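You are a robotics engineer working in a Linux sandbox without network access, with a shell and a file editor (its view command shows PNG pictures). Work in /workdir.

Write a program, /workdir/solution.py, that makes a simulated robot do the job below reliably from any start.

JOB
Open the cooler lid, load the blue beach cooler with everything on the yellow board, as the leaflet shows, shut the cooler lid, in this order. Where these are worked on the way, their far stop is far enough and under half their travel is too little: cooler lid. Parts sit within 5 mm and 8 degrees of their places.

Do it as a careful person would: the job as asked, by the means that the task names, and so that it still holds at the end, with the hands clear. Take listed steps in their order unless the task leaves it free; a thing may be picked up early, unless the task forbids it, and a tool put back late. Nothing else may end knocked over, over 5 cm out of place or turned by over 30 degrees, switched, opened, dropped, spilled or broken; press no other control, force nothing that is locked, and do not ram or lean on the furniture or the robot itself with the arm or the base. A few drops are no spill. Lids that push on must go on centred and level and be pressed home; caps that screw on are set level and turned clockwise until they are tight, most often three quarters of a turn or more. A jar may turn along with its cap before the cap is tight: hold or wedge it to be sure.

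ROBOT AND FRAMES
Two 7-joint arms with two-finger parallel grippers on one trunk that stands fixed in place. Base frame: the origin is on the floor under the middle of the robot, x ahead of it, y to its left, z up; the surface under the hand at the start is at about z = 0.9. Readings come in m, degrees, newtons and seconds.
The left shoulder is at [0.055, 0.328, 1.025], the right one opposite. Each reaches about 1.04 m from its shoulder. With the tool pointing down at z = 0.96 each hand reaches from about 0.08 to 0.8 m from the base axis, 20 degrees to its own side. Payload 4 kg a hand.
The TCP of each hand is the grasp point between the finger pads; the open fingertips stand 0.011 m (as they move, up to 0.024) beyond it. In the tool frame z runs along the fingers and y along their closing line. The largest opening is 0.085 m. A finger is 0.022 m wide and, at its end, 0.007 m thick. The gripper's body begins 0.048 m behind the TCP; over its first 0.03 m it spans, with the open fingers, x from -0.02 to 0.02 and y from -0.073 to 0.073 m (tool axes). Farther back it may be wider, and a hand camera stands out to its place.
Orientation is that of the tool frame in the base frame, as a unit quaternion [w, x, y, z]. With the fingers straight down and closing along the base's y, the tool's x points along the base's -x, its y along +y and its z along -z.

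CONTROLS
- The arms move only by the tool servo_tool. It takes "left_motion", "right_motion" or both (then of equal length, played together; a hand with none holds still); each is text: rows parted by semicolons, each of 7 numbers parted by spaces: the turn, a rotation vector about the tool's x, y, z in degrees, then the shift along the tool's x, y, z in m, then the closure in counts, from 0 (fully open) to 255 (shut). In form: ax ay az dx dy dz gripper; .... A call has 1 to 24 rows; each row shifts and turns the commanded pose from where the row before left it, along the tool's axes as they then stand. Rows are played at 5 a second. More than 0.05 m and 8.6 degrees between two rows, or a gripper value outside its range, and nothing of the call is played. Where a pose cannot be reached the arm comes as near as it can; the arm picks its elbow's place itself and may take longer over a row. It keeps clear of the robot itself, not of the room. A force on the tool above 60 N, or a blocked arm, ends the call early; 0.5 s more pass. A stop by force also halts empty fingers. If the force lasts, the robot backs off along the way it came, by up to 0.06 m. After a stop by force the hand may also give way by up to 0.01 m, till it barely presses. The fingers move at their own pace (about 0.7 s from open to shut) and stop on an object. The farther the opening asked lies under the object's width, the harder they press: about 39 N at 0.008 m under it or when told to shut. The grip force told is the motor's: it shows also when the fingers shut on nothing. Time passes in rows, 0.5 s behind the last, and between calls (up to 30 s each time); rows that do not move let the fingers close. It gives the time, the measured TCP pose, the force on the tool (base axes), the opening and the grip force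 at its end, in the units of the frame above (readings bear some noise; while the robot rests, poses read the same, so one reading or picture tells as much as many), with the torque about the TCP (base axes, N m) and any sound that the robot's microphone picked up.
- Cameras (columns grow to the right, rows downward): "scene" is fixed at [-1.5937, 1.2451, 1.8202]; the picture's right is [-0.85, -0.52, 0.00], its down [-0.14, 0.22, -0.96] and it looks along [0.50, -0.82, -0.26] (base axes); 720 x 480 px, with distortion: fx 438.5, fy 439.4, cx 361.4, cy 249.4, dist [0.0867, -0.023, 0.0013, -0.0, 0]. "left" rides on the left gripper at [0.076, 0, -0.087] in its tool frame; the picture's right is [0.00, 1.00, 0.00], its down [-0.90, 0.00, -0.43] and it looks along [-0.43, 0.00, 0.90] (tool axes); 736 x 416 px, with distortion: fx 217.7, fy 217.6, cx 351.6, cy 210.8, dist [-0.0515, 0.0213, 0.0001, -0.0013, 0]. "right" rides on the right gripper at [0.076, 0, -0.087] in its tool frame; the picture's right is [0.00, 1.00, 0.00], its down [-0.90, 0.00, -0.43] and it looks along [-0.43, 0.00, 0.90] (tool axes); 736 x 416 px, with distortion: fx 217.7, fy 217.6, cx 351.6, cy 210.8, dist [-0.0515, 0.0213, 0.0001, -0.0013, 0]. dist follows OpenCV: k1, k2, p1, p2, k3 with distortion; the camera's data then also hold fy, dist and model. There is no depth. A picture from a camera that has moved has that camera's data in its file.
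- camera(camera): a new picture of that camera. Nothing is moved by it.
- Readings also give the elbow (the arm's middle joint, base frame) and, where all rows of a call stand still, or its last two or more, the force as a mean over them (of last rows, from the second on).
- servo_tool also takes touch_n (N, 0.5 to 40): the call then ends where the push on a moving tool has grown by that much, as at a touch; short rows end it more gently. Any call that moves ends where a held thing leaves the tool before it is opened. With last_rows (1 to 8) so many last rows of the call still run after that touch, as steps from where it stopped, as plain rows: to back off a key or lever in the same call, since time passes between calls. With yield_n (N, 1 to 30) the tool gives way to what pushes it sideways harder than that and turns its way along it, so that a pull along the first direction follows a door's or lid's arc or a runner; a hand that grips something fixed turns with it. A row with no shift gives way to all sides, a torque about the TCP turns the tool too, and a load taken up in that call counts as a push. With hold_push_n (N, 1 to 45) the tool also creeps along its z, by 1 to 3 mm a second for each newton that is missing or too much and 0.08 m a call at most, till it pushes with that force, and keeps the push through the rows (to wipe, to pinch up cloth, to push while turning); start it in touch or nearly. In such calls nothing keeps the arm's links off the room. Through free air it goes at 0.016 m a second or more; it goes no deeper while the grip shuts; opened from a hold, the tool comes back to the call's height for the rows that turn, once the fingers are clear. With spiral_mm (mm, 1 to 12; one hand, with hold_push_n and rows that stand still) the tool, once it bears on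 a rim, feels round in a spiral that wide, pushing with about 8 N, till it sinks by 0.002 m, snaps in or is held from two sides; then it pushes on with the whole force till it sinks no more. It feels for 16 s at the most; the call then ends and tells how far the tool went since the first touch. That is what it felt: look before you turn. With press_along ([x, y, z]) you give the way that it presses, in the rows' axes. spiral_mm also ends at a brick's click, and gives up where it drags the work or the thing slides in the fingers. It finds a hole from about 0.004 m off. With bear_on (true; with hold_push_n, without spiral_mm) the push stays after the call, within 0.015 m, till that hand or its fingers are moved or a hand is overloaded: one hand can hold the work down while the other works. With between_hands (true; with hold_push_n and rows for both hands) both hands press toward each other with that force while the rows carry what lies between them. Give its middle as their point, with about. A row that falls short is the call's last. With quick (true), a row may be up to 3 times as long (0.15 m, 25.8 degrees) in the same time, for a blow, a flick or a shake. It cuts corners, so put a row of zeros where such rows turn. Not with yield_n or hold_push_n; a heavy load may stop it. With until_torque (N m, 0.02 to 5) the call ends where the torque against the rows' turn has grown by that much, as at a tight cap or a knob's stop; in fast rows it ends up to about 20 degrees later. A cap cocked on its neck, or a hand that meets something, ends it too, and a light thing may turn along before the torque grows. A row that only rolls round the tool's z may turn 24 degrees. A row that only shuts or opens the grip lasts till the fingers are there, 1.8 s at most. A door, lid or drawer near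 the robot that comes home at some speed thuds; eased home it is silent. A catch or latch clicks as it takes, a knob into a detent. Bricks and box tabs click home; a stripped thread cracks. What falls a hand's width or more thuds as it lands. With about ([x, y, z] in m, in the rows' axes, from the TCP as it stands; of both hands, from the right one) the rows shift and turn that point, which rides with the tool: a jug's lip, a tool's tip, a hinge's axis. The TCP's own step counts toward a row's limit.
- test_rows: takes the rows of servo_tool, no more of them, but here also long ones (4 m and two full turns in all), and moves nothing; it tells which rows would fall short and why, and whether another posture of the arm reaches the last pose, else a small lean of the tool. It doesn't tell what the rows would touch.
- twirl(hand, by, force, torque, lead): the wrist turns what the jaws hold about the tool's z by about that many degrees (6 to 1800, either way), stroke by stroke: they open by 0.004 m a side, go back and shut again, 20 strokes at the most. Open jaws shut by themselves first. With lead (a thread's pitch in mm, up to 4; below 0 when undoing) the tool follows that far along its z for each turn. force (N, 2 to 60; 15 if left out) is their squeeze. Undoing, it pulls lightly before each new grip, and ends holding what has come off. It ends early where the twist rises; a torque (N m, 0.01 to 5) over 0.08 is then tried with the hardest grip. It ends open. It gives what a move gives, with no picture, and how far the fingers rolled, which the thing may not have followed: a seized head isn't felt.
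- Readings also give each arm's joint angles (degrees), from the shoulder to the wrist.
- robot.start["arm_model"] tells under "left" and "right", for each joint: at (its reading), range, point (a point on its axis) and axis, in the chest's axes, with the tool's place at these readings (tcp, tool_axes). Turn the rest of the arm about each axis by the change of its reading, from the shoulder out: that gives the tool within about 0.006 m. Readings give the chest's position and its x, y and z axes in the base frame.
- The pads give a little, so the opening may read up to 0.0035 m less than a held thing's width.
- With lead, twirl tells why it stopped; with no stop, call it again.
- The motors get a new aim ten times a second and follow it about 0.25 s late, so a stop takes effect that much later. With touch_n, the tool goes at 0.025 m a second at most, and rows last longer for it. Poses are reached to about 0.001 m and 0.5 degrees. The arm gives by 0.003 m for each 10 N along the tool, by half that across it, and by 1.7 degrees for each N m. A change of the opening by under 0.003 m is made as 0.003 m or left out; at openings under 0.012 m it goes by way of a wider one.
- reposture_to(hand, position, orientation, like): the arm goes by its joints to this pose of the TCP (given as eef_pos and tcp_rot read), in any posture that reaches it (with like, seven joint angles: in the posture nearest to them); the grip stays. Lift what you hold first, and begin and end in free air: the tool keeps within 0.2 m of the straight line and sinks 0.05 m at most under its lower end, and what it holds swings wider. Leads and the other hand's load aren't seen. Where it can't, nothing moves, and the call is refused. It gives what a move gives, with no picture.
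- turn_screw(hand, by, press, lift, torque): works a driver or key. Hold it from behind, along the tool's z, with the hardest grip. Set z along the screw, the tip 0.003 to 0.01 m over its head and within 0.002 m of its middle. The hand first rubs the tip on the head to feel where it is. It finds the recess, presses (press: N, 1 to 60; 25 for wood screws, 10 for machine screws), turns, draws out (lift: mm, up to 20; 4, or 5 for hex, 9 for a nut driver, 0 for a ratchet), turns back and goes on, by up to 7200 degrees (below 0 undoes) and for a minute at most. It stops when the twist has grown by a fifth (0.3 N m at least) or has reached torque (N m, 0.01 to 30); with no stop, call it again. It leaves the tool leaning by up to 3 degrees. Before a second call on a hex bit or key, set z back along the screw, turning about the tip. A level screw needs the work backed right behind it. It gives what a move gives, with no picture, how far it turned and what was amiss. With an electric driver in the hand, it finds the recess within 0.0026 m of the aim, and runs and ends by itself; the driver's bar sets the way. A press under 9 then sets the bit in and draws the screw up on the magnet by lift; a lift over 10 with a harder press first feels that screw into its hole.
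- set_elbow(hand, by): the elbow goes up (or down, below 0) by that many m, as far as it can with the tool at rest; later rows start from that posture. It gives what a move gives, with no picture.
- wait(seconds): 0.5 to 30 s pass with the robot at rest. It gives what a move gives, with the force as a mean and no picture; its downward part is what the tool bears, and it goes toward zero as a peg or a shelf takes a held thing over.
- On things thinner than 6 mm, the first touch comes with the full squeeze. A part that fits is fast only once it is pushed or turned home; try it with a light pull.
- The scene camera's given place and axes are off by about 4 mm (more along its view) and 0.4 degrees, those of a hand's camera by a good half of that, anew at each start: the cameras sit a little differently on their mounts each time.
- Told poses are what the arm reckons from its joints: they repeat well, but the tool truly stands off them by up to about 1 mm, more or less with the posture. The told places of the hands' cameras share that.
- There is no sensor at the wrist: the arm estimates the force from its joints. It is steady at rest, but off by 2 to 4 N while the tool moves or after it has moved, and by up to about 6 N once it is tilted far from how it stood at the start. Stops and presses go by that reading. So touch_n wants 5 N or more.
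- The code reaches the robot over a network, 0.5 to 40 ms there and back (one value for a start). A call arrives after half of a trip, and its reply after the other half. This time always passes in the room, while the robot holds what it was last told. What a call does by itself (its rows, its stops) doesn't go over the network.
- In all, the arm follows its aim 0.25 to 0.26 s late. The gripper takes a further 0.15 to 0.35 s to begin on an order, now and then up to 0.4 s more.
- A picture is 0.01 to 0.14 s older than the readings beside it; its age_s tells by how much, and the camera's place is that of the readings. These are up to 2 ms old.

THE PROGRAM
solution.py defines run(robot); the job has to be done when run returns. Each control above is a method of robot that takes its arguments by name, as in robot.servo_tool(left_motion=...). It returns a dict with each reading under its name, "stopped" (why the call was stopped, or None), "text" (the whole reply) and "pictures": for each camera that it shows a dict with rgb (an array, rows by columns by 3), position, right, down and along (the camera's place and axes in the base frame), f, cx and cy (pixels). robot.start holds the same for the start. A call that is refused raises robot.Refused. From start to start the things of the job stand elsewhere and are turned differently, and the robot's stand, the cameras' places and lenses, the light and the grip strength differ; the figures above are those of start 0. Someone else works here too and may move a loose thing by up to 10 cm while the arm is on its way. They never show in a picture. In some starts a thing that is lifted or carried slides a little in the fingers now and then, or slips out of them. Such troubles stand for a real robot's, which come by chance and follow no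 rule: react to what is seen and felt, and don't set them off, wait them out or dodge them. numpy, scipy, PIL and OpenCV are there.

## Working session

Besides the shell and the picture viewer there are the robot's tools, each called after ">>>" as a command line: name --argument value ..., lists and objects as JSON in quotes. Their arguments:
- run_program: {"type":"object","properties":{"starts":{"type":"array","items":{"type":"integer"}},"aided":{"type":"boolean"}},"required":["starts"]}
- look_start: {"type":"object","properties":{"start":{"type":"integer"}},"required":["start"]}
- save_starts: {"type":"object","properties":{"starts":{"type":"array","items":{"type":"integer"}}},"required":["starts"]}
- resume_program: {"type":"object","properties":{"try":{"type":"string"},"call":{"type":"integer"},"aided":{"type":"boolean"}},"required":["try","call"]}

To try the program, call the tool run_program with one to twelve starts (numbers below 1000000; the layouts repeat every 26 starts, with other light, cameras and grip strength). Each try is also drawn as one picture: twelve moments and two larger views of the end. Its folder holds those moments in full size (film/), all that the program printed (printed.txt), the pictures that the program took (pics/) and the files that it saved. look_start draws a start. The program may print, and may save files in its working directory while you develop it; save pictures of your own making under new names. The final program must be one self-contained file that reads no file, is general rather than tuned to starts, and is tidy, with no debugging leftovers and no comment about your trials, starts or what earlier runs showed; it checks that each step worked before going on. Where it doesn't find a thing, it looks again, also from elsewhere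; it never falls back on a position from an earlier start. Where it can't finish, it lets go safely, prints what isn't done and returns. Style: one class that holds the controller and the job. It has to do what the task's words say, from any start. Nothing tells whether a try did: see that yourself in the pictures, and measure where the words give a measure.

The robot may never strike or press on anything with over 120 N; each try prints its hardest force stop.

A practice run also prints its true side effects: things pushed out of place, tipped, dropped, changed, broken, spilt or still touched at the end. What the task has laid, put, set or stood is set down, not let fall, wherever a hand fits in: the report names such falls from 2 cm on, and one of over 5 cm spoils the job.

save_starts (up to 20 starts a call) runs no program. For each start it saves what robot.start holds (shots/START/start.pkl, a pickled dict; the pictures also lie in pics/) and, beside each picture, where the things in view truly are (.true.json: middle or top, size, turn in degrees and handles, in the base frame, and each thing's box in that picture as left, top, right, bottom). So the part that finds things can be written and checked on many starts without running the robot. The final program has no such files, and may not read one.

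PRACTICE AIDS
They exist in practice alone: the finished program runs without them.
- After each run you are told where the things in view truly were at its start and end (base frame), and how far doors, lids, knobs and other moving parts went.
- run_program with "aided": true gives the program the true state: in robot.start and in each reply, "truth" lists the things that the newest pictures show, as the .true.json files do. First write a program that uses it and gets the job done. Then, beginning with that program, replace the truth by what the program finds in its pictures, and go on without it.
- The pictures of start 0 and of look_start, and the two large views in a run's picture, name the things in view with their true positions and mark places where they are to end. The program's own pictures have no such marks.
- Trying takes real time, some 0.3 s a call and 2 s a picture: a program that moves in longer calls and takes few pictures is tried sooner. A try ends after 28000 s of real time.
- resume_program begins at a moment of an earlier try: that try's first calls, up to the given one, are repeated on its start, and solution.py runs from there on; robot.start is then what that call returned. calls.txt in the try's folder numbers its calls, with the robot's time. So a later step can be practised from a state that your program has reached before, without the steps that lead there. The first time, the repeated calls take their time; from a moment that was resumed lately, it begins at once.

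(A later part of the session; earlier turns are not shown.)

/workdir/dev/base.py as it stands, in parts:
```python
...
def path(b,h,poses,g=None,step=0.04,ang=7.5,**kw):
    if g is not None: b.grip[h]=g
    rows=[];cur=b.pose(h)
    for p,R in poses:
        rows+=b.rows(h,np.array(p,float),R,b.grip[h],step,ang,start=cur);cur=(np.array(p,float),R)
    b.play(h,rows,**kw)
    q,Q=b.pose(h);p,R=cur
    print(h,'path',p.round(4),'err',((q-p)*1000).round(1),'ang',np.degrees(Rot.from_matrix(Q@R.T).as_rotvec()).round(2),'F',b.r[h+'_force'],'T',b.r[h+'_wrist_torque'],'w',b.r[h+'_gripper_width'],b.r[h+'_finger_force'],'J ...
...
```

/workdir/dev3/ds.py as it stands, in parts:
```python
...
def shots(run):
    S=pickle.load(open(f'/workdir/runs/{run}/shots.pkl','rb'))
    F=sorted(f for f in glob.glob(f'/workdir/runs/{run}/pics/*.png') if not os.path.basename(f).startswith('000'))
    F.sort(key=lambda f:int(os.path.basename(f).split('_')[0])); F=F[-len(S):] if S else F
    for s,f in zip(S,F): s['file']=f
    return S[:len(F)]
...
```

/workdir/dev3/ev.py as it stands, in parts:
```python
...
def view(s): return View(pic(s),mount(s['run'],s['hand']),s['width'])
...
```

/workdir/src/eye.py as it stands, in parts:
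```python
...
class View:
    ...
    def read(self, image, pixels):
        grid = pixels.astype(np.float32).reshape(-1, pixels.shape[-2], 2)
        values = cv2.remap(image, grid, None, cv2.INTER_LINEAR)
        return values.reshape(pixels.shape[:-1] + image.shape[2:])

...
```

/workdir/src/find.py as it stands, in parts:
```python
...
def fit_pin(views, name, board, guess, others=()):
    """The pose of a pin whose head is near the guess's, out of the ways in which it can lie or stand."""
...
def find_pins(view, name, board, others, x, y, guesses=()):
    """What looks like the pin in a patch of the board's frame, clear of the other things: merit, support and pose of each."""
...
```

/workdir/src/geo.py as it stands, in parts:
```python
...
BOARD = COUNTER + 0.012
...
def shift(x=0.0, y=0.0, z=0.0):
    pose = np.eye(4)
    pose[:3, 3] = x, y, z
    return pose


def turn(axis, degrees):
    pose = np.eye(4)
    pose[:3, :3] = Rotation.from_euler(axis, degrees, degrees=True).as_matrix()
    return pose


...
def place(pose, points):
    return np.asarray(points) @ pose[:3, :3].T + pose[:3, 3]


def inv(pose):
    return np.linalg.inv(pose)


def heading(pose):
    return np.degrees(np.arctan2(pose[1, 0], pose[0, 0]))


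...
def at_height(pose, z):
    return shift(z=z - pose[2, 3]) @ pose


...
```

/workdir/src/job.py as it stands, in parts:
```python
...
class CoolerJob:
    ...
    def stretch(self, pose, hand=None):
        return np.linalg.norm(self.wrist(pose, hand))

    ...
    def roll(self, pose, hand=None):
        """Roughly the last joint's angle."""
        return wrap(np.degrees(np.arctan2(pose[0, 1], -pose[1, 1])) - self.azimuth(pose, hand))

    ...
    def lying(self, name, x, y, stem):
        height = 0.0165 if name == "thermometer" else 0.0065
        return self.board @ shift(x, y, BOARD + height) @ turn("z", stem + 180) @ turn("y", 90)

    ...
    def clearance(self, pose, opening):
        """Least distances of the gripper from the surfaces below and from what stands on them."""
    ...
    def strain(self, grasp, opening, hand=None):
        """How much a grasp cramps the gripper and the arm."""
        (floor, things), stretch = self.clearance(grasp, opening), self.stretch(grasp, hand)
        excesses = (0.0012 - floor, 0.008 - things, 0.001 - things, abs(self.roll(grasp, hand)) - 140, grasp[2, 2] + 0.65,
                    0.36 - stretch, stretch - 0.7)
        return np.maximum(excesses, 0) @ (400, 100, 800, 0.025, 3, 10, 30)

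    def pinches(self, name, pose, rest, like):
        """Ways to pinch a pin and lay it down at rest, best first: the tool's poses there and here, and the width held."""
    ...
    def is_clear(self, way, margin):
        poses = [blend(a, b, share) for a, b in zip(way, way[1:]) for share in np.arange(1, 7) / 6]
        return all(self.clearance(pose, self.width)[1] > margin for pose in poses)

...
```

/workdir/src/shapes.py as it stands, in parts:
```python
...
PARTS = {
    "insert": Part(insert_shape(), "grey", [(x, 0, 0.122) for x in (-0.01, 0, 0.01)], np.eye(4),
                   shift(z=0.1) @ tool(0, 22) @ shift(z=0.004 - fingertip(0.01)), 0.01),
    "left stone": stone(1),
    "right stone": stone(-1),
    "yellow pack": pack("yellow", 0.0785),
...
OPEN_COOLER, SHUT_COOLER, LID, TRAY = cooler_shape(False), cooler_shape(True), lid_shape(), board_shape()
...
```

>>> run_program --starts '[144,40,66,170,196,222]' --aided true

```text
start 144: the program ran to its end; ended at 808 s after 444 calls; force stops 0; side effects: none; picture: runs/060_start144/film.png
truly, at the start (base frame, m): cooler lid middle [0.603, -0.205, 1.078], turned to -0.0 degrees (shut 0.0, open 108.0); cooler insert middle [0.333, -0.151, 0.973], turned -89.0 degrees; warming stone middle [0.332, 0.029, 0.965], turned -89.0 degrees; warming stone middle [0.335, -0.331, 0.965], turned -89.0 degrees; yellow tortilla pack middle [0.336, -0.406, 0.965], turned -89.0 degrees; blue tortilla pack middle [0.33, 0.184, 0.965], turned -89.0 degrees; red tortilla pack middle [0.337, -0.486, 0.965], turned -89.0 degrees; green tortilla pack middle [0.331, 0.104, 0.965], turned -89.0 degrees; dial thermometer middle [0.243, -0.59, 0.916], turned -101.0 degrees; table marker middle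 [0.417, 0.161, 0.918], turned 7.0 degrees; cooler handle middle [0.507, -0.205, 1.0], turned to 112.0 degrees (shut 112.0, open 0.0); dial middle [0.54, 0.34, 0.948], turned to 0.0 degrees (shut 0.0, open 355.0); kitchen timer middle [0.54, 0.34, 0.917], turned -100.0 degrees; yellow parts board middle [0.333, -0.151, 0.922], turned -89.0 degrees; beach cooler middle [0.605, -0.205, 0.982], turned -90.0 degrees; press lever middle [0.659, -0.459, 0.939], turned to 183.0 degrees (shut 0.0, open 183.0)
truly, at the end (base frame, m): cooler lid middle [0.757, -0.208, 1.166], turned to 108.0 degrees (shut 0.0, open 108.0); cooler insert middle [0.604, -0.207, 0.979], turned -90.0 degrees; warming stone middle [0.603, -0.098, 0.991], turned -90.0 degrees; warming stone middle [0.604, -0.317, 0.991], turned -89.0 degrees; yellow tortilla pack middle [0.603, -0.128, 0.991], turned -90.0 degrees; blue tortilla pack middle [0.602, -0.172, 0.991], turned -90.0 degrees; red tortilla pack middle [0.603, -0.242, 0.991], turned -89.0 degrees; green tortilla pack middle [0.602, -0.286, 0.991], turned -90.0 degrees; dial thermometer middle [0.242, -0.593, 0.916], turned -101.0 degrees; table marker middle [0.417, 0.161, 0.918], turned 7.0 degrees
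truly, parts that move: cooler lid turns from 0 (shut) to 108 (open) degrees: -0 at the start, -0 to 108 on the way, 108 at the end; cooler handle turns from 112 (shut) to 0 (open) degrees: 112 at the start, 112 to 112 on the way, 112 at the end; dial turns from 0 (shut) to 355 (open) degrees: 0 at the start, 0 to 0 on the way, 0 at the end; press lever turns from 0 (shut) to 183 (open) degrees: 183 at the start, 183 to 183 on the way, 183 at the end; middle drawer slides from 0 (shut) to 380 (open) mm: 0 at the start, 0 to 0 on the way, 0 at the end; left drawer slides from 0 (shut) to 380 (open) mm: 0 at the start, 0 to 0 on the way, 0 at the end; right drawer slides from 0 (shut) to 380 (open) mm: 0 at the start, 0 to 0 on the way, 0 at the end; kitchen scale tare button slides from 0 (shut) to 2 (open) mm: -0 at the start, -0 to -0 on the way, -0 at the end
thermometer: the thermometer lay where the right hand could not get at it
   at 315 shot 43 load_pin>lay_out
thermometer: the fingers did not close on the part
   at 386 shot 54 load_pin>lay_out>take
thermometer: the fingers met something on their way
   at 450 shot 64 load_pin>lay_out>take
thermometer: the fingers met something on their way
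   at 519 shot 75 load_pin>lay_out>take
550 OFF locate thermometer [ 33. -28.  21.] 20
thermometer: the fingers met something on their way
   at 582 shot 87 load_pin>lay_out>take
625 OFF locate thermometer [143. 760.   7.] -17
635 OFF pin thermometer [130. 767.  12.] 0
thermometer: the thermometer is no longer where it was
   at 639 shot 96 load_pin>lay_out>see_pin>see_pin
thermometer: the fingers met something on their way
   at 696 shot 105 load_pin>lay_out>take
thermometer: the fingers met something on their way
   at 757 shot 114 load_pin>lay_out>take
789 OFF locate thermometer [199. 774.  12.] 0
792 OFF pin thermometer [146. 761.  12.] 0
thermometer: the thermometer is no longer where it was
   at 798 shot 123 load_pin>lay_out>see_pin>see_pin
Not done: thermometer, marker, turn the dial upright, shut the lid
808

start 40: the program ran to its end; ended at 548 s after 310 calls; force stops 0; side effects: none; picture: runs/060_start40/film.png
truly, at the start (base frame, m): cooler lid middle [0.603, -0.205, 1.078], turned to -0.0 degrees (shut 0.0, open 108.0); cooler insert middle [0.333, -0.151, 0.973], turned -89.0 degrees; warming stone middle [0.332, 0.029, 0.965], turned -89.0 degrees; warming stone middle [0.335, -0.331, 0.965], turned -89.0 degrees; yellow tortilla pack middle [0.336, -0.406, 0.965], turned -89.0 degrees; blue tortilla pack middle [0.33, 0.184, 0.965], turned -89.0 degrees; red tortilla pack middle [0.337, -0.486, 0.965], turned -89.0 degrees; green tortilla pack middle [0.331, 0.104, 0.965], turned -89.0 degrees; dial thermometer middle [0.243, -0.59, 0.916], turned -101.0 degrees; table marker middle [0.417, 0.161, 0.918], turned 7.0 degrees; cooler handle middle [0.507, -0.205, 1.0], turned to 112.0 degrees (shut 112.0, open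 0.0); dial middle [0.54, 0.34, 0.948], turned to 0.0 degrees (shut 0.0, open 355.0); kitchen timer middle [0.54, 0.34, 0.917], turned -100.0 degrees; yellow parts board middle [0.333, -0.151, 0.922], turned -89.0 degrees; beach cooler middle [0.605, -0.205, 0.982], turned -90.0 degrees; press lever middle [0.659, -0.459, 0.939], turned to 183.0 degrees (shut 0.0, open 183.0)
truly, at the end (base frame, m): cooler lid middle [0.601, -0.203, 1.078], turned to -0.0 degrees (shut 0.0, open 108.0); table marker middle [0.554, -0.199, 1.009], turned 89.0 degrees
truly, parts that move: cooler lid turns from 0 (shut) to 108 (open) degrees: -0 at the start, -0 to 108 on the way, -0 at the end; cooler handle turns from 112 (shut) to 0 (open) degrees: 112 at the start, 112 to 112 on the way, 112 at the end; dial turns from 0 (shut) to 355 (open) degrees: 0 at the start, 0 to 0 on the way, 0 at the end; press lever turns from 0 (shut) to 183 (open) degrees: 183 at the start, 183 to 183 on the way, 183 at the end; middle drawer slides from 0 (shut) to 380 (open) mm: 0 at the start, 0 to 0 on the way, 0 at the end; left drawer slides from 0 (shut) to 380 (open) mm: 0 at the start, 0 to 0 on the way, 0 at the end; kitchen scale tare button slides from 0 (shut) to 2 (open) mm: -0 at the start, -0 to -0 on the way, -0 at the end; right drawer slides from 0 (shut) to 380 (open) mm: 0 at the start, 0 to 0 on the way, 0 at the end
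thermometer: the thermometer lay where the right hand could not get at it
   at 293 shot 37 load_pin>lay_out
The cooler is loaded and shut.
548

start 66: the program ran to its end; ended at 593 s after 339 calls; force stops 0; side effects: none; picture: runs/060_start66/film.png
truly, at the start (base frame, m): cooler lid middle [0.603, -0.205, 1.078], turned to -0.0 degrees (shut 0.0, open 108.0); cooler insert middle [0.333, -0.151, 0.973], turned -89.0 degrees; warming stone middle [0.332, 0.029, 0.965], turned -89.0 degrees; warming stone middle [0.335, -0.331, 0.965], turned -89.0 degrees; yellow tortilla pack middle [0.336, -0.406, 0.965], turned -89.0 degrees; blue tortilla pack middle [0.33, 0.184, 0.965], turned -89.0 degrees; red tortilla pack middle [0.337, -0.486, 0.965], turned -89.0 degrees; green tortilla pack middle [0.331, 0.104, 0.965], turned -89.0 degrees; dial thermometer middle [0.243, -0.59, 0.916], turned -101.0 degrees; table marker middle [0.417, 0.161, 0.918], turned 7.0 degrees; cooler handle middle [0.507, -0.205, 1.0], turned to 112.0 degrees (shut 112.0, open 0.0); dial middle [0.54, 0.34, 0.948], turned to 0.0 degrees (shut 0.0, open 355.0); kitchen timer middle [0.54, 0.34, 0.917], turned -100.0 degrees; yellow parts board middle [0.333, -0.151, 0.922], turned -89.0 degrees; beach cooler middle [0.605, -0.205, 0.982], turned -90.0 degrees; press lever middle [0.659, -0.459, 0.939], turned to 183.0 degrees (shut 0.0, open 183.0)
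truly, at the end (base frame, m): cooler lid middle [0.598, -0.204, 1.078], turned to -0.0 degrees (shut 0.0, open 108.0); table marker middle [0.553, -0.202, 1.009], turned 87.0 degrees
truly, parts that move: cooler lid turns from 0 (shut) to 108 (open) degrees: -0 at the start, -0 to 108 on the way, -0 at the end; cooler handle turns from 112 (shut) to 0 (open) degrees: 112 at the start, 112 to 112 on the way, 112 at the end; dial turns from 0 (shut) to 355 (open) degrees: 0 at the start, 0 to 0 on the way, 0 at the end; press lever turns from 0 (shut) to 183 (open) degrees: 183 at the start, 183 to 183 on the way, 183 at the end; middle drawer slides from 0 (shut) to 380 (open) mm: 0 at the start, 0 to 0 on the way, 0 at the end; left drawer slides from 0 (shut) to 380 (open) mm: 0 at the start, 0 to 0 on the way, 0 at the end; kitchen scale tare button slides from 0 (shut) to 2 (open) mm: -0 at the start, -0 to -0 on the way, -0 at the end; right drawer slides from 0 (shut) to 380 (open) mm: 0 at the start, 0 to 0 on the way, 0 at the end
thermometer: the thermometer lay where the right hand could not get at it
   at 315 shot 43 load_pin>lay_out
The cooler is loaded and shut.
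593

start 170: the program ran to its end; ended at 616 s after 354 calls; force stops 0; side effects: none; picture: runs/060_start170/film.png
truly, at the start (base frame, m): cooler lid middle [0.603, -0.205, 1.078], turned to -0.0 degrees (shut 0.0, open 108.0); cooler insert middle [0.333, -0.151, 0.973], turned -89.0 degrees; warming stone middle [0.332, 0.029, 0.965], turned -89.0 degrees; warming stone middle [0.335, -0.331, 0.965], turned -89.0 degrees; yellow tortilla pack middle [0.336, -0.406, 0.965], turned -89.0 degrees; blue tortilla pack middle [0.33, 0.184, 0.965], turned -89.0 degrees; red tortilla pack middle [0.337, -0.486, 0.965], turned -89.0 degrees; green tortilla pack middle [0.331, 0.104, 0.965], turned -89.0 degrees; dial thermometer middle [0.243, -0.59, 0.916], turned -101.0 degrees; table marker middle [0.417, 0.161, 0.918], turned 7.0 degrees; cooler handle middle [0.507, -0.205, 1.0], turned to 112.0 degrees (shut 112.0, open 0.0); dial middle [0.54, 0.34, 0.948], turned to 0.0 degrees (shut 0.0, open 355.0); kitchen timer middle [0.54, 0.34, 0.917], turned -100.0 degrees; yellow parts board middle [0.333, -0.151, 0.922], turned -89.0 degrees; beach cooler middle [0.605, -0.205, 0.982], turned -90.0 degrees; press lever middle [0.659, -0.459, 0.939], turned to 183.0 degrees (shut 0.0, open 183.0)
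truly, at the end (base frame, m): cooler lid middle [0.603, -0.203, 1.078], turned to -0.0 degrees (shut 0.0, open 108.0); table marker middle [0.554, -0.201, 1.009], turned 89.0 degrees
truly, parts that move: cooler lid turns from 0 (shut) to 108 (open) degrees: -0 at the start, -0 to 108 on the way, -0 at the end; cooler handle turns from 112 (shut) to 0 (open) degrees: 112 at the start, 112 to 112 on the way, 112 at the end; dial turns from 0 (shut) to 355 (open) degrees: 0 at the start, 0 to 0 on the way, 0 at the end; press lever turns from 0 (shut) to 183 (open) degrees: 183 at the start, 183 to 183 on the way, 183 at the end; middle drawer slides from 0 (shut) to 380 (open) mm: 0 at the start, 0 to 0 on the way, 0 at the end; right drawer slides from 0 (shut) to 380 (open) mm: 0 at the start, 0 to 0 on the way, 0 at the end; left drawer slides from 0 (shut) to 380 (open) mm: 0 at the start, 0 to 0 on the way, 0 at the end; kitchen scale tare button slides from 0 (shut) to 2 (open) mm: -0 at the start, -0 to -0 on the way, -0 at the end
secure the thermometer: the thermometer lay where the right hand could not get at it
   at 71 shot 8 lay_out
thermometer: the thermometer lay where the right hand could not get at it
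   at 308 shot 40 load_pin>lay_out
328 OFF pin thermometer [-21. -19.  18.] 20
thermometer: the thermometer is no longer where it was
   at 334 shot 45 load_pin>lay_out>see_pin>see_pin
The cooler is loaded and shut.
616

start 196: the program ran to its end; ended at 540 s after 311 calls; force stops 0; side effects: none; picture: runs/060_start196/film.png
truly, at the start (base frame, m): cooler lid middle [0.603, -0.205, 1.078], turned to -0.0 degrees (shut 0.0, open 108.0); cooler insert middle [0.333, -0.151, 0.973], turned -89.0 degrees; warming stone middle [0.332, 0.029, 0.965], turned -89.0 degrees; warming stone middle [0.335, -0.331, 0.965], turned -89.0 degrees; yellow tortilla pack middle [0.336, -0.406, 0.965], turned -89.0 degrees; blue tortilla pack middle [0.33, 0.184, 0.965], turned -89.0 degrees; red tortilla pack middle [0.337, -0.486, 0.965], turned -89.0 degrees; green tortilla pack middle [0.331, 0.104, 0.965], turned -89.0 degrees; dial thermometer middle [0.243, -0.59, 0.916], turned -101.0 degrees; table marker middle [0.417, 0.161, 0.918], turned 7.0 degrees; cooler handle middle [0.507, -0.205, 1.0], turned to 112.0 degrees (shut 112.0, open 0.0); dial middle [0.54, 0.34, 0.948], turned to 0.0 degrees (shut 0.0, open 355.0); kitchen timer middle [0.54, 0.34, 0.917], turned -100.0 degrees; yellow parts board middle [0.333, -0.151, 0.922], turned -89.0 degrees; beach cooler middle [0.605, -0.205, 0.982], turned -90.0 degrees; press lever middle [0.659, -0.459, 0.939], turned to 183.0 degrees (shut 0.0, open 183.0)
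truly, at the end (base frame, m): cooler lid middle [0.595, -0.21, 1.078], turned to -0.0 degrees (shut 0.0, open 108.0); table marker middle [0.55, -0.212, 1.009], turned 92.0 degrees
truly, parts that move: cooler lid turns from 0 (shut) to 108 (open) degrees: -0 at the start, -0 to 108 on the way, -0 at the end; cooler handle turns from 112 (shut) to 0 (open) degrees: 112 at the start, 112 to 112 on the way, 112 at the end; dial turns from 0 (shut) to 355 (open) degrees: 0 at the start, 0 to 0 on the way, 0 at the end; press lever turns from 0 (shut) to 183 (open) degrees: 183 at the start, 183 to 183 on the way, 183 at the end; middle drawer slides from 0 (shut) to 380 (open) mm: 0 at the start, 0 to 0 on the way, 0 at the end; left drawer slides from 0 (shut) to 380 (open) mm: 0 at the start, 0 to 0 on the way, 0 at the end; right drawer slides from 0 (shut) to 380 (open) mm: 0 at the start, 0 to 0 on the way, 0 at the end; kitchen scale tare button slides from 0 (shut) to 2 (open) mm: -0 at the start, -0 to -0 on the way, -0 at the end
secure the thermometer: the thermometer lay where the right hand could not get at it
   at 65 shot 8 lay_out
The cooler is loaded and shut.
540

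start 222: the program ran to its end; ended at 516 s after 300 calls; force stops 0; side effects: none; picture: runs/060_start222/film.png
truly, at the start (base frame, m): cooler lid middle [0.603, -0.205, 1.078], turned to -0.0 degrees (shut 0.0, open 108.0); cooler insert middle [0.333, -0.151, 0.973], turned -89.0 degrees; warming stone middle [0.332, 0.029, 0.965], turned -89.0 degrees; warming stone middle [0.335, -0.331, 0.965], turned -89.0 degrees; yellow tortilla pack middle [0.336, -0.406, 0.965], turned -89.0 degrees; blue tortilla pack middle [0.33, 0.184, 0.965], turned -89.0 degrees; red tortilla pack middle [0.337, -0.486, 0.965], turned -89.0 degrees; green tortilla pack middle [0.331, 0.104, 0.965], turned -89.0 degrees; dial thermometer middle [0.243, -0.59, 0.916], turned -101.0 degrees; table marker middle [0.417, 0.161, 0.918], turned 7.0 degrees; cooler handle middle [0.507, -0.205, 1.0], turned to 112.0 degrees (shut 112.0, open 0.0); dial middle [0.54, 0.34, 0.948], turned to 0.0 degrees (shut 0.0, open 355.0); kitchen timer middle [0.54, 0.34, 0.917], turned -100.0 degrees; yellow parts board middle [0.333, -0.151, 0.922], turned -89.0 degrees; beach cooler middle [0.605, -0.205, 0.982], turned -90.0 degrees; press lever middle [0.659, -0.459, 0.939], turned to 183.0 degrees (shut 0.0, open 183.0)
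truly, at the end (base frame, m): cooler lid middle [0.601, -0.206, 1.078], turned to -0.0 degrees (shut 0.0, open 108.0); table marker middle [0.556, -0.205, 1.009], turned 90.0 degrees
truly, parts that move: cooler lid turns from 0 (shut) to 108 (open) degrees: -0 at the start, -0 to 108 on the way, -0 at the end; cooler handle turns from 112 (shut) to 0 (open) degrees: 112 at the start, 112 to 112 on the way, 112 at the end; dial turns from 0 (shut) to 355 (open) degrees: 0 at the start, 0 to 0 on the way, 0 at the end; press lever turns from 0 (shut) to 183 (open) degrees: 183 at the start, 183 to 183 on the way, 183 at the end; middle drawer slides from 0 (shut) to 380 (open) mm: 0 at the start, 0 to 0 on the way, 0 at the end; left drawer slides from 0 (shut) to 380 (open) mm: 0 at the start, 0 to 0 on the way, 0 at the end; right drawer slides from 0 (shut) to 380 (open) mm: 0 at the start, 0 to 0 on the way, 0 at the end; kitchen scale tare button slides from 0 (shut) to 2 (open) mm: -0 at the start, -0 to -0 on the way, -0 at the end
The cooler is loaded and shut.
516
```

```bash
cd /workdir && sed -n '/STEP thermometer/,$p' runs/060_start144/log.txt | grep  "feel \|grip take\|TROUBLE\| pin \|move lay_out" | cut -c1-230 | head -70; for r in 40 66 170 196 222; do echo == $r; sed -n '/STEP thermometer/,/STEP turn/p' runs/060_start$r/log.txt | grep  "feel take\|grip take" | head -3| cut -c1-200; done
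```

```text
 314.7      pin thermometer [0.243, -0.59, 0.916] -101.0 90 err [-1.  -1.  -0.4] 0
 314.7 TROUBLE the thermometer lay where the right hand could not get at it ['load_pin', 'lay_out']
 355.4      pin thermometer [0.243, -0.59, 0.916] -101.0 90 err [-0.6  1.5  4.2] 0
 365.6 move lay_out r [ 0.22  -0.584  1.023] e [-0.  -0.7  0.6] F [-0.5, -1.6, -0.2] w 0.016 0.1 J [ -42   -7   26  119  -11   59 -118] 
 365.6      pin thermometer [0.243, -0.59, 0.916] -101.0 90 err [-1.7 -1.1 -0.4] 0
 369.1 move lay_out r [ 0.174 -0.559  1.007] e [-0.7  0.9 -0.5] F [0.7, -0.3, -0.4] w 0.042 0.1 J [ -38  -27   36  138   -7   42 -109] 
 369.1      pin thermometer [0.243, -0.59, 0.916] -101.0 90 err [-0.6 -1.3 -0.5] 0
 378.2 move lay_out r [ 0.252 -0.549  1.013] e [ 0.9 -0.1  0.5] F [-0.9, -0.7, -0.4] w 0.016 0.0 J [  2  -6  23 124  31  62  -5] 
 378.2      pin thermometer [0.243, -0.59, 0.916] -101.0 90 err [-1.1 -0.8 -0.4] 0
 380.8 move lay_out r [ 0.247 -0.57   0.963] e [-0.3 -0.4 -1.1] F [-0.6, -1.1, -0.7] w 0.016 0.1 J [ -2  -1  28 131  32  47  -3] 
 382.7 feel take r [ 0.244 -0.582  0.935] e [0.7 1.8 4.6] F [-0.1, -0.3, -1.1] w 0.016 0.0 J [ -4   2  29 133  33  41  -2] stopped in row 6 (right hand): the force on the tool changed by as much as was asked; the commanded pose no
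 383.6 feel take r [ 0.244 -0.582  0.935] e [0.7 2.  4.5] F [-0.2, -0.4, -0.2] w 0.016 0.0 J [ -4   2  29 133  33  40  -2] stopped in row 1 (right hand): the force on the tool changed by as much as was asked; the commanded pose no
 385.0 grip take r [ 0.245 -0.58   0.94 ] e [-0.1  0.   0. ] F [0.1, -1.3, -0.5] w 0.0 34.0 J [ -4   2  29 133  33  41  -2] 
 386.1 grip take r [ 0.245 -0.58   0.94 ] e [0.1 0.1 0. ] F [0.0, -1.1, -0.5] w 0.016 0.0 J [ -4   2  29 133  33  41  -2] 
 386.1 TROUBLE the fingers did not close on the part ['load_pin', 'lay_out', 'take']
 425.8      pin thermometer [0.242, -0.593, 0.916] -101.0 90 err [-0.  -0.8 -0.4] 0
 435.9 move lay_out r [ 0.222 -0.57   1.016] e [-0.4  0.5  0.6] F [1.3, -1.4, -0.4] w 0.016 0.1 J [ -51  -14    8  127   -4   48 -125] 
 435.9      pin thermometer [0.242, -0.593, 0.916] -101.0 90 err [-1.  -1.5 -0.4] 0
 445.1 move lay_out r [ 0.249 -0.552  1.013] e [ 0.8  0.1 -0.2] F [-1.7, -0.9, -0.8] w 0.016 0.1 J [-16  -6   8 124  29  59   0] 
 445.1      pin thermometer [0.242, -0.593, 0.916] -101.0 90 err [-1.5 -0.9 -0.4] 0
 447.4 move lay_out r [ 0.246 -0.574  0.963] e [-0.7 -0.5  0.4] F [1.0, -0.6, 0.2] w 0.016 0.1 J [-19   0  11 130  32  47  -3] 
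 449.5 feel take r [ 0.243 -0.585  0.935] e [1.  2.  4.7] F [-1.3, -0.6, -0.1] w 0.016 0.1 J [-21   3  12 132  34  41  -3] stopped in row 7 (right hand): the force on the tool changed by as much as was asked; the commanded pose no
 450.5 feel take r [ 0.243 -0.585  0.935] e [1.  2.1 4.7] F [-1.2, -0.7, -0.4] w 0.016 0.1 J [-21   3  12 132  34  41  -3] stopped in row 2 (right hand): the force on the tool changed by as much as was asked; the commanded pose no
 450.5 TROUBLE the fingers met something on their way ['load_pin', 'lay_out', 'take']
 490.4      pin thermometer [0.242, -0.593, 0.916] -101.0 90 err [-0.1 -1.1 -0.4] 0
 500.7 move lay_out r [ 0.223 -0.57   1.016] e [-0.2  1.3  0.6] F [0.3, -0.4, -0.4] w 0.0164 0.1 J [ -53  -14    6  127   -4   48 -126] 
 500.7      pin thermometer [0.242, -0.593, 0.916] -101.0 90 err [-1.4 -0.9 -0.5] 0
 504.4 move lay_out r [ 0.174 -0.561  1.007] e [0.  0.2 0.3] F [-0.1, -0.8, -0.3] w 0.0424 0.0 J [ -45  -24   33  138  -13   42 -102] 
 504.4      pin thermometer [0.242, -0.593, 0.916] -101.0 90 err [-0.6 -1.5 -0.4] 0
 513.5 move lay_out r [ 0.25  -0.552  1.013] e [-0.3 -0.4 -0.4] F [-0.7, -0.7, -0.1] w 0.0164 0.0 J [ -5  -6  18 124  30  60  -2] 
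 513.5      pin thermometer [0.242, -0.593, 0.916] -101.0 90 err [-0.8 -0.7 -0.4] 0
 516.0 move lay_out r [ 0.246 -0.573  0.963] e [ 0.6 -1.1 -1. ] F [0.1, -1.3, 0.1] w 0.0164 0.1 J [ -8  -1  22 130  32  46  -2] 
 518.0 feel take r [ 0.244 -0.585  0.935] e [1.  2.2 4.4] F [-1.6, -1.0, 1.0] w 0.0164 0.1 J [-10   3  24 132  33  40  -2] stopped in row 6 (right hand): the force on the tool changed by as much as was asked; the commanded pose no
 519.0 feel take r [ 0.244 -0.585  0.935] e [1.1 2.3 4.5] F [-0.7, -0.8, 0.7] w 0.0164 0.1 J [-10   3  24 133  34  40  -3] stopped in row 2 (right hand): the force on the tool changed by as much as was asked; the commanded pose no
 519.0 TROUBLE the fingers met something on their way ['load_pin', 'lay_out', 'take']
 557.0      pin thermometer [0.242, -0.593, 0.916] -101.0 90 err [-1.2 -1.5 -0.4] 0
 567.0 move lay_out r [ 0.176 -0.558  1.007] e [-0.7  0.  -0.5] F [-0.2, -1.2, -1.5] w 0.042 0.1 J [ -54  -23   25  138  -16   42 -102] 
 567.0      pin thermometer [0.242, -0.593, 0.916] -101.0 90 err [-1.1 -0.7 -0.4] 0
 570.4 move lay_out r [ 0.222 -0.569  1.016] e [ 0.3 -0.2  1.4] F [0.0, -0.3, -0.4] w 0.016 0.0 J [ -60  -14    1  127   -6   48 -125] 
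 570.4      pin thermometer [0.242, -0.593, 0.916] -101.0 90 err [-1.3 -1.5 -0.3] 0
 573.9 move lay_out r [ 0.174 -0.561  1.007] e [-0.3  0.2 -0. ] F [0.4, -2.0, -1.6] w 0.042 0.1 J [-53 -22  29 137 -17  43 -96] 
 573.9      pin thermometer [0.242, -0.593, 0.916] -101.0 90 err [-0.6 -1.3 -0.4] 0
 577.2 move lay_out r [ 0.223 -0.569  1.016] e [-0.1 -0.4  0.3] F [0.3, -1.2, -0.2] w 0.016 0.1 J [ -61  -14    0  127   -6   48 -124] 
 577.2      pin thermometer [0.242, -0.593, 0.916] -101.0 90 err [-1.4 -1.4 -0.4] 0
 579.1 move lay_out r [ 0.235 -0.583  0.964] e [ 0.6 -0.4 -0.3] F [-0.1, 0.0, -1.2] w 0.016 0.0 J [ -60   -6   -1  133   -6   35 -124] 
 581.0 feel take r [ 0.242 -0.59   0.936] e [-1.5  1.3  4.8] F [0.3, -1.4, 0.0] w 0.016 0.1 J [ -60   -2   -1  135   -7   29 -123] stopped in row 6 (right hand): the force on the tool changed by as much as was asked; the commanded
 582.0 feel take r [ 0.242 -0.59   0.936] e [-1.4  1.3  4.8] F [0.4, -0.8, -0.1] w 0.016 0.5 J [ -60   -2   -1  135   -7   29 -123] stopped in row 2 (right hand): the force on the tool changed by as much as was asked; the commande
 582.0 TROUBLE the fingers met something on their way ['load_pin', 'lay_out', 'take']
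 634.6      pin thermometer [0.242, -0.593, 0.916] -101.0 90 err [130.3 766.8  11.6] 0
 639.3 move lay_out r [0.394 0.174 1.028] e [-0.3 -1.   0.7] F [-0.9, -0.7, -0.4] w 0.0424 0.1 J [ 48  45 -23  45  16  92 -64] 
 639.3 TROUBLE the thermometer is no longer where it was ['load_pin', 'lay_out', 'see_pin', 'see_pin']
 680.0      pin thermometer [0.242, -0.593, 0.916] -101.0 90 err [-0.7 -1.2 -0.4] 0
 690.9 move lay_out r [ 0.222 -0.57   1.016] e [0.6 0.4 0.6] F [-0.1, -0.8, -1.4] w 0.0155 0.1 J [ -52  -14    6  127   -3   48 -126] 
 690.9      pin thermometer [0.242, -0.593, 0.916] -101.0 90 err [-1.3 -1.4 -0.4] 0
 693.5 move lay_out r [ 0.234 -0.583  0.964] e [-0.9 -0.1  0.7] F [0.6, -0.9, -1.9] w 0.0155 0.1 J [ -52   -7    7  133   -5   35 -126] 
 695.5 feel take r [ 0.241 -0.59   0.936] e [-0.4  1.   4.8] F [-0.2, -1.0, -0.5] w 0.0155 0.0 J [ -52   -3    7  135   -7   28 -124] stopped in row 7 (right hand): the force on the tool changed by as much as was asked; the comman
 696.5 feel take r [ 0.241 -0.59   0.936] e [-0.4  1.1  4.9] F [0.3, -1.7, -1.2] w 0.0155 0.1 J [ -52   -3    8  135   -8   29 -123] stopped in row 1 (right hand): the force on the tool changed by as much as was asked; the command
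 696.5 TROUBLE the fingers met something on their way ['load_pin', 'lay_out', 'take']
 747.3      pin thermometer [0.242, -0.593, 0.916] -101.0 90 err [-0.4 -1.1 -0.4] 0
 751.9 move lay_out r [ 0.249 -0.551  1.013] e [ 0.  -0.3  0.1] F [-1.6, -1.8, 0.0] w 0.016 0.2 J [  8  -9  29 126  32  61  -3] 
 751.9      pin thermometer [0.242, -0.593, 0.916] -101.0 90 err [-0.6 -0.3 -0.4] 0
 754.4 move lay_out r [ 0.247 -0.573  0.963] e [0.1 0.6 0.1] F [0.1, -0.9, 0.3] w 0.016 0.1 J [  4  -1  34 130  32  48  -4] 
 756.4 feel take r [ 0.244 -0.585  0.935] e [-0.3  2.4  4.5] F [-1.2, -1.2, -0.3] w 0.016 0.0 J [  2   3  36 133  33  40  -2] stopped in row 7 (right hand): the force on the tool changed by as much as was asked; the commanded pose
 757.4 feel take r [ 0.244 -0.585  0.935] e [-0.2  2.5  4.5] F [-0.7, -0.4, -1.0] w 0.016 0.1 J [  2   3  36 133  32  40  -1] stopped in row 2 (right hand): the force on the tool changed by as much as was asked; the commanded pose
 757.4 TROUBLE the fingers met something on their way ['load_pin', 'lay_out', 'take']
 792.3      pin thermometer [0.242, -0.593, 0.916] -101.0 90 err [146.1 761.1  11.6] 0
 797.6 move lay_out l [0.438 0.153 1.024] e [ 0.8  0.5 -0. ] F [-1.0, 1.2, 0.1] w 0.0424 0.0 J [ 12  33 -26  72  12  97 -45] 
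 797.6 TROUBLE the thermometer is no longer where it was ['load_pin', 'lay_out', 'see_pin', 'see_pin']
== 40
 326.0 feel take r [ 0.213 -0.583  0.934] e [-0.   0.2 -0.1] F [-0.5, -1.7, -0.6] w 0.042 0.0 J [-78   2  10 137 -43  42 -71] 
 327.1 grip take r [ 0.213 -0.582  0.934] e [ 0.2  0.1 -0.1] F [-1.1, -1.5, -0.3] w 0.032 34.7 J [-78   2  10 137 -43  42 -71] 
 353.6 feel take r [ 0.335 -0.091  0.935] e [0.6 0.6 0.4] F [2.0, -2.1, 2.2] w 0.0485 0.1 J [-37  44 -41 130 -58  46 152] 
== 66
 367.4 feel take r [ 0.212 -0.583  0.934] e [ 0.3 -0.1  0.2] F [-0.8, 1.7, 0.2] w 0.0425 0.0 J [ 27 -53  69 138  49  46   2] 
 369.4 grip take r [ 0.212 -0.583  0.934] e [-0.5  0.1  0.1] F [0.3, 2.1, 1.5] w 0.032 34.5 J [ 27 -52  69 138  49  46   2] 
 400.3 feel take r [ 0.345 -0.087  0.935] e [ 0.3  0.4 -0.4] F [0.0, 0.9, 2.0] w 0.0483 0.1 J [ -2  36   7 129 -70  75 166] 
== 170
 386.6 feel take r [ 0.212 -0.582  0.934] e [ 0.5 -0.3  0.2] F [0.2, -0.3, 1.0] w 0.0423 0.1 J [ 24 -46  73 138  42  40  11] 
 388.2 grip take r [ 0.212 -0.582  0.934] e [-0.1  0.2  0.1] F [0.6, 0.3, 0.9] w 0.032 23.2 J [ 24 -46  73 138  42  40  12] 
 418.4 feel take r [ 0.335 -0.089  0.935] e [0.  0.1 0.6] F [-1.4, 0.7, -0.1] w 0.0485 0.0 J [ -1  36   8 132 -71  75 168] 
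== 196
 306.8 feel take r [ 0.211 -0.584  0.934] e [0.3 0.  0.1] F [-1.0, 0.0, 0.2] w 0.042 0.0 J [-68   2  21 137 -44  43 -69] 
 308.6 grip take r [ 0.212 -0.584  0.934] e [-0.1  0.1  0.1] F [-1.3, -0.2, 0.1] w 0.0319 34.7 J [-68   2  21 137 -44  43 -69] 
 334.6 feel take r [ 0.339 -0.09   0.935] e [-0.4  0.5 -0.1] F [-1.3, 1.2, 1.6] w 0.0485 0.1 J [-29  41 -30 130 -62  53 158] 
== 222
 298.3 feel take r [ 0.211 -0.583  0.934] e [-0.7 -0.4 -0.5] F [0.5, 0.8, 0.1] w 0.0421 0.0 J [-16   6  80 138 -48  50 120] 
 300.1 grip take r [ 0.21  -0.584  0.933] e [0.  0.  0.2] F [0.7, 0.8, -0.1] w 0.032 43.0 J [-16   6  80 138 -48  50 120] 
 321.0 feel take r [ 0.336 -0.09   0.935] e [-0.1  0.4 -0.1] F [0.0, -1.0, 2.0] w 0.0484 0.1 J [  0  36  11 132 -71  76 169] 
```

```bash
cd /workdir && cat > dev3/q16.py <<'E'
exec(open('/workdir/dev3/ev.py').read()); exec(open('/workdir/src/job.py').read())
name='thermometer'
for run in sys.argv[1:]:
    S=shots(run); I=[i for i,s in enumerate(S) if s['name']==name and s['tag'].startswith('see_pin')]
    i=next(i for i in I if i+1 in I); a,b=S[i],S[i+1]; a['run']=b['run']=run; board=a['board']
    j=object.__new__(CoolerJob); j.board,j.cooler,j.hand,j.tried,j.failures,j.occupied,j.loaded=board,a['cooler'],'right',[],8,set(),list(PARTS)[:7]
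    rest=j.lying(name,0,0.085,98); x,y=-0.11,-0.436; v1=view(a)
    _,s,p1=max(find_pins(v1,name,board,[],(x-.06,x+.06),(y-.06,y+.06)),key=lambda i:i[0]+i[1])
    p,s2=fit_pin([v1,view(b)],name,board,p1,[(TRAY,board)])
    print(run,board[:2,3],round(heading(board),2),place(inv(board),p[:3,3]),(inv(board)@p)[:3,2], [t for s in S for t in s['truth'] if 'leaflet' in t['name']][:1])
    for g,dn,w in j.pinches(name,p,rest,None)[:6]:
        j.width=w+.01
        print('  w',w,'strain',round(j.strain(g,w+.01),2),'clear',np.round(j.clearance(g,w+.01),4),'way',j.is_clear([g@shift(z=-.16),g@shift(z=-.085),g@shift(z=-.05)],0),j.is_clear([at_height(g@shift(z=-.08),BOARD+.09)]*2,0.004),'roll',round(j.roll(g)),'z',g[:3,2].round(2),'stretch',round(j.stretch(g),2),place(inv(p),g[:3,3]).round(3))
E
python3 dev3/q16.py 060_start144 060_start40 060_start196 060_start222
```

```text
060_start144 [ 0.333  -0.1518] 0.55 [-0.1106 -0.4354  0.9149] [-0.9812  0.1931 -0.0023] [{'name': 'cooler leaflet', 'centre': [0.331, -0.838, 1.033], 'size': [0.42, 0.193, 0.265], 'yaw': -90.0, 'tilt': 0, 'foot_top_z': [0.9, 1.165]}]
  w 0.032 strain 2.65 clear [-0.0008  0.001 ] way True True roll -107 z [ 0.43 -0.27 -0.86] stretch 0.24 [-0.018 -0.004  0.017]
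  w 0.032 strain 2.65 clear [-0.0008  0.001 ] way True True roll 73 z [ 0.43 -0.27 -0.86] stretch 0.24 [-0.018 -0.004  0.017]
  w 0.006 strain 3.5 clear [-0.0055  0.0046] way True True roll 21 z [-0.07 -0.4  -0.91] stretch 0.31 [-0.02  -0.009 -0.016]
  w 0.006 strain 2.34 clear [-0.0023  0.0011] way True True roll -122 z [ 0.26 -0.05 -0.97] stretch 0.34 [-0.021  0.    -0.01 ]
  w 0.032 strain 3.02 clear [ 0.0034 -0.0008] way True True roll -102 z [ 0.46 -0.09 -0.88] stretch 0.29 [-0.018  0.     0.017]
  w 0.032 strain 3.02 clear [ 0.0034 -0.0008] way True True roll 78 z [ 0.46 -0.09 -0.88] stretch 0.29 [-0.018  0.     0.017]
060_start40 [ 0.3357 -0.1505] 0.62 [-0.111  -0.4344  0.9145] [-0.9774  0.2112  0.0016] [{'name': 'cooler leaflet', 'centre': [0.331, -0.838, 1.033], 'size': [0.42, 0.193, 0.265], 'yaw': -90.0, 'tilt': 0, 'foot_top_z': [0.9, 1.165]}]
  w 0.032 strain 2.11 clear [0.003  0.0002] way True True roll -104 z [ 0.46 -0.09 -0.88] stretch 0.29 [-0.018 -0.     0.017]
  w 0.032 strain 2.11 clear [0.003  0.0002] way True True roll 76 z [ 0.46 -0.09 -0.88] stretch 0.29 [-0.018 -0.     0.017]
  w 0.032 strain 2.72 clear [-0.0011  0.0019] way True True roll -110 z [ 0.42 -0.27 -0.86] stretch 0.24 [-0.018 -0.004  0.017]
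  w 0.032 strain 2.72 clear [-0.0011  0.0019] way True True roll 70 z [ 0.42 -0.27 -0.86] stretch 0.24 [-0.018 -0.004  0.017]
  w 0.032 strain 2.85 clear [-0.0023  0.0012] way True True roll -130 z [ 0.21 -0.25 -0.95] stretch 0.28 [-0.02  -0.004  0.012]
  w 0.032 strain 2.85 clear [-0.0023  0.0012] way True True roll 50 z [ 0.21 -0.25 -0.95] stretch 0.28 [-0.02  -0.004  0.012]
060_start196 [ 0.3335 -0.1515] 0.8 [-0.112  -0.4338  0.9163] [-0.9807  0.1957 -0.0003] [{'name': 'cooler leaflet', 'centre': [0.331, -0.838, 1.033], 'size': [0.42, 0.193, 0.265], 'yaw': -90.0, 'tilt': 0, 'foot_top_z': [0.9, 1.165]}]
  w 0.032 strain 1.58 clear [0.0048 0.0008] way True True roll -103 z [ 0.46 -0.09 -0.88] stretch 0.29 [-0.018  0.     0.017]
  w 0.032 strain 1.58 clear [0.0048 0.0008] way True True roll 77 z [ 0.46 -0.09 -0.88] stretch 0.29 [-0.018  0.     0.017]
  w 0.032 strain 1.9 clear [0.0006 0.003 ] way True True roll -107 z [ 0.43 -0.27 -0.86] stretch 0.24 [-0.018 -0.004  0.017]
  w 0.032 strain 1.9 clear [0.0006 0.003 ] way True True roll 73 z [ 0.43 -0.27 -0.86] stretch 0.24 [-0.018 -0.004  0.017]
  w 0.006 strain 2.75 clear [-0.001  -0.0001] way True True roll -123 z [ 0.25 -0.05 -0.97] stretch 0.34 [-0.021  0.    -0.014]
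  w 0.032 strain 2.15 clear [ 0.0039 -0.0002] way True True roll 62 z [ 0.25 -0.05 -0.97] stretch 0.33 [-0.02   0.     0.012]
060_start222 [ 0.3346 -0.1517] 0.56 [-0.0958 -0.4688  0.9251] [-0.8527  0.0197  0.522 ] [{'name': 'cooler leaflet', 'centre': [0.331, -0.838, 1.033], 'size': [0.42, 0.193, 0.265], 'yaw': -90.0, 'tilt': 0, 'foot_top_z': [0.9, 1.165]}]
```

```bash
cd /workdir && cat > dev3/q17.py <<'E'
exec(open('/workdir/dev3/ev.py').read())
seen={}
for d in sorted(glob.glob('/workdir/runs/0[456]*_start*')):
    run=os.path.basename(d); lay=int(run.split('start')[1])%26
    if lay in seen or not os.path.exists(d+'/shots.pkl'): continue
    S=shots(run); T=[t for s in S for t in s['truth']]
    L=[t for t in T if 'leaflet' in t['name']]; B=[t for t in T if 'parts board' in t['name']]; H=[t for t in T if 'dial therm' in t['name']]
    if not(L and B and H): continue
    b=shift(*B[0]['centre'][:2])@turn('z',heading([s['board'] for s in S if s['board'] is not None][0])); l=shift(*L[0]['centre'][:2])@turn('z',L[0]['yaw']+90)
    seen[lay]=(place(inv(b)@l,[-0.0965,0.21,0])[:2].round(3),L[0]['yaw'],(1000*(np.array(L[-1]['centre'])-L[0]['centre'])).round(),place(inv(b),H[0]['centre']).round(3),H[0]['yaw'])
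for k in sorted(seen): print(k,*seen[k])
E
python3 dev3/q17.py
```

```text
0 [-0.097 -0.477] -90.0 [0. 0. 0.] [-0.081 -0.422  0.928] -63.0
1 [-0.114 -0.501] -88.0 [0. 0. 0.] [ 0.091 -0.396  0.928] -116.0
2 [-0.111 -0.493] -89.0 [0. 0. 0.] [ 0.058 -0.386  0.928] 98.0
3 [-0.113 -0.506] -90.0 [0. 0. 0.] [-0.094 -0.265  0.928] -152.0
4 [-0.103 -0.492] -90.0 [0. 0. 0.] [ 0.087 -0.328  0.928] -175.0
5 [-0.1   -0.477] -90.0 [0. 0. 0.] [ 0.055 -0.408  0.928] 15.0
6 [-0.097 -0.478] -91.0 [0. 0. 0.] [-0.093 -0.339  0.928] -22.0
7 [-0.11  -0.482] -90.0 [0. 0. 0.] [-0.075 -0.432  0.928] -153.0
8 [-0.12 -0.48] -91.0 [0. 0. 0.] [-0.013 -0.437  0.928] -60.0
9 [-0.096 -0.505] -89.0 [0. 0. 0.] [ 0.082 -0.388  0.928] -39.0
10 [-0.108 -0.484] -90.0 [0. 0. 0.] [ 0.05  -0.412  0.928] -62.0
11 [-0.105 -0.475] -90.0 [0. 0. 0.] [ 0.081 -0.428  0.928] 2.0
12 [-0.115 -0.504] -90.0 [0. 0. 0.] [ 0.312 -0.081  1.002] -89.0
13 [-0.094 -0.483] -90.0 [0. 0. 0.] [ 0.048 -0.413  0.928] 62.0
14 [-0.104 -0.476] -90.0 [0. 0. 0.] [-0.095 -0.438  0.916] -101.0
15 [-0.114 -0.477] -90.0 [0. 0. 0.] [-0.03  -0.379  0.928] 96.0
16 [-0.103 -0.477] -90.0 [0. 0. 0.] [ 0.095 -0.247  0.928] -30.0
17 [-0.109 -0.488] -90.0 [0. 0. 0.] [-0.09  -0.153  0.928] 106.0
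18 [-0.112 -0.49 ] -90.0 [0. 0. 0.] [-0.094 -0.424  0.928] 32.0
19 [-0.146 -0.496] -89.0 [0. 0. 0.] [ 0.04  -0.431  0.928] 116.0
20 [-0.083 -0.493] -90.0 [0. 0. 0.] [ 0.038 -0.435  0.928] 95.0
21 [-0.129 -0.506] -91.0 [0. 0. 0.] [-0.077 -0.409  0.928] 141.0
22 [-0.091 -0.478] -90.0 [0. 0. 0.] [-0.088 -0.388  0.928] -126.0
23 [-0.107 -0.49 ] -89.0 [0. 0. 0.] [-0.049 -0.407  0.928] 70.0
24 [-0.099 -0.489] -89.0 [0. 0. 0.] [-0.034 -0.115  0.928] -114.0
25 [-0.116 -0.498] -90.0 [0. 0. 0.] [ 0.071 -0.399  0.928] 146.0
```

```bash
cd /workdir && for r in 041_start60 043_start86 046_start98; do echo == $r; sed -n '/def clearance/,/def pinches/p' runs/$r/solution.py | grep -n "outline\|0.46\|0.47\|(0.01\|excess"; done; sed -n '/STEP thermometer/,$p' runs/041_start60/log.txt | grep "feel take" | head -4 | cut -c1-150; for r in 043_start86 046_start98 046_start97 041_start44 046_start78 054_start130; do echo == $r;  sed -n '/STEP secure/,/STEP turn/p' runs/$r/log.txt | grep -A1 "pin therm" | grep -v "^--" | head -0;  sed -n '/STEP thermometer/,/STEP turn/p' runs/$r/log.txt | grep "feel take" | head -1 | cut -c1-150; done
```

```text
== 041_start60
4:        outline = [(0.011, 0, tip), (0.011, half, tip), (0.011, half + 0.007, tip), (0.011, half + 0.013, tip - 0.006),
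5:                   (0.014, half + 0.014, tip - 0.04), (0.014, half + 0.031, tip - 0.047), (0.018, 0.066, -0.075),
7:        line = np.concatenate([np.linspace(a, b, 5) for a, b in zip(outline, outline[1:])])
12:        floor = np.minimum(z - COUNTER, np.max([abs(x) - 0.107, abs(y) - 0.462, z - BOARD], 0))
15:                  np.maximum(y + 0.464, 0.87 * (0.55 * (z - BOARD) - 0.12 - x))]
== 043_start86
4:        outline = [(0.011, half, tip - 0.04), (0.011, half, tip - 0.02), (0.011, half, tip), (0.011, 0, tip), (0.011, half + 0.007, tip),
5:                   (0.011, half + 0.013, tip - 0.006), (0.014, half + 0.014, tip - 0.04), (0.014, half + 0.031, tip - 0.047),
6:                   (0.018, 0.066, -0.075), (0.038, 0.03, -0.105), (0.045, 0.045, -0.25)]
7:        line = np.concatenate([np.linspace(a, b, 5) for a, b in zip(outline, outline[1:])])
12:        floor = np.minimum(z - COUNTER, np.max([abs(x) - 0.107, abs(y) - 0.462, z - BOARD], 0))
15:                  np.maximum(y + 0.464, 0.87 * (0.55 * (z - BOARD) - 0.12 - x))]
== 046_start98
4:        outline = [(0.011, half, tip - 0.04), (0.011, half, tip - 0.02), (0.011, half, tip), (0.011, 0, tip), (0.011, half + 0.007, tip),
5:                   (0.011, half + 0.013, tip - 0.006), (0.014, half + 0.014, tip - 0.04), (0.014, half + 0.031, tip - 0.047),
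6:                   (0.018, 0.066, -0.075), (0.038, 0.03, -0.105), (0.045, 0.045, -0.25)]
7:        line = np.concatenate([np.linspace(a, b, 5) for a, b in zip(outline, outline[1:])])
12:        floor = np.minimum(z - COUNTER, np.max([abs(x) - 0.107, abs(y) - 0.462, z - BOARD], 0))
15:                  np.maximum(y + 0.464, 0.87 * (0.55 * (z - BOARD) - 0.12 - x))]
 291.2 feel take r [ 0.38  -0.571  0.945] e [ 1.6 14.  25.6] F [-0.2, 0.6, 1.1] w 0.0163 0.1 J [-142  -29 -103  114   -7   44 -114] stopped in row 2 (
 292.2 feel take r [ 0.38  -0.571  0.945] e [ 1.8 13.5 25.6] F [0.0, 0.1, 0.5] w 0.016 0.1 J [-142  -29 -103  114   -7   44 -114] stopped in row 2 (ri
 328.0 feel take r [ 0.379 -0.569  0.945] e [ 0.7 13.5 25.8] F [0.0, 0.0, -0.2] w 0.016 0.1 J [ -8  12   7 116  34  51  22] stopped in row 2 (right ha
 329.0 feel take r [ 0.379 -0.569  0.945] e [ 0.7 13.6 25.8] F [0.0, 0.2, 0.2] w 0.016 0.1 J [ -8  12   7 116  34  51  22] stopped in row 2 (right han
== 043_start86
 289.9 feel take r [ 0.377 -0.574  0.942] e [-0.3  0.  -0.2] F [-1.0, 0.9, 1.8] w 0.0156 0.1 J [-146  -18 -108  135   -6    7 -112] 
== 046_start98
 299.4 feel take r [ 0.463 -0.613  0.944] e [ 0.2  0.4 -0.2] F [-0.5, -0.6, -1.9] w 0.0157 0.0 J [-9 33 14 88 22 65 12] 
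== 046_start97
 296.6 feel take r [ 0.399 -0.541  0.945] e [ 0.4 -0.6  0.2] F [-1.2, -0.2, 0.5] w 0.0161 0.0 J [-29  20 -24 112  43  59   2] 
== 041_start44
 329.1 feel take r [ 0.248 -0.408  0.942] e [-0.   0.1  0.2] F [-0.9, -0.7, 1.3] w 0.0163 0.0 J [ 26  10  32 125  11  66 122] 
== 046_start78
 321.2 feel take r [ 0.254 -0.487  0.942] e [ 0.7 -0.2  0.2] F [1.2, -0.9, 0.3] w 0.0156 0.0 J [-35   5  18 125 -13  58  62] 
== 054_start130
 502.8 feel take r [ 0.26  -0.491  0.943] e [-0.3  0.7 -0.8] F [1.8, -0.7, 1.5] w 0.0164 0.2 J [-19   8  33 122 -13  62  61] 
```

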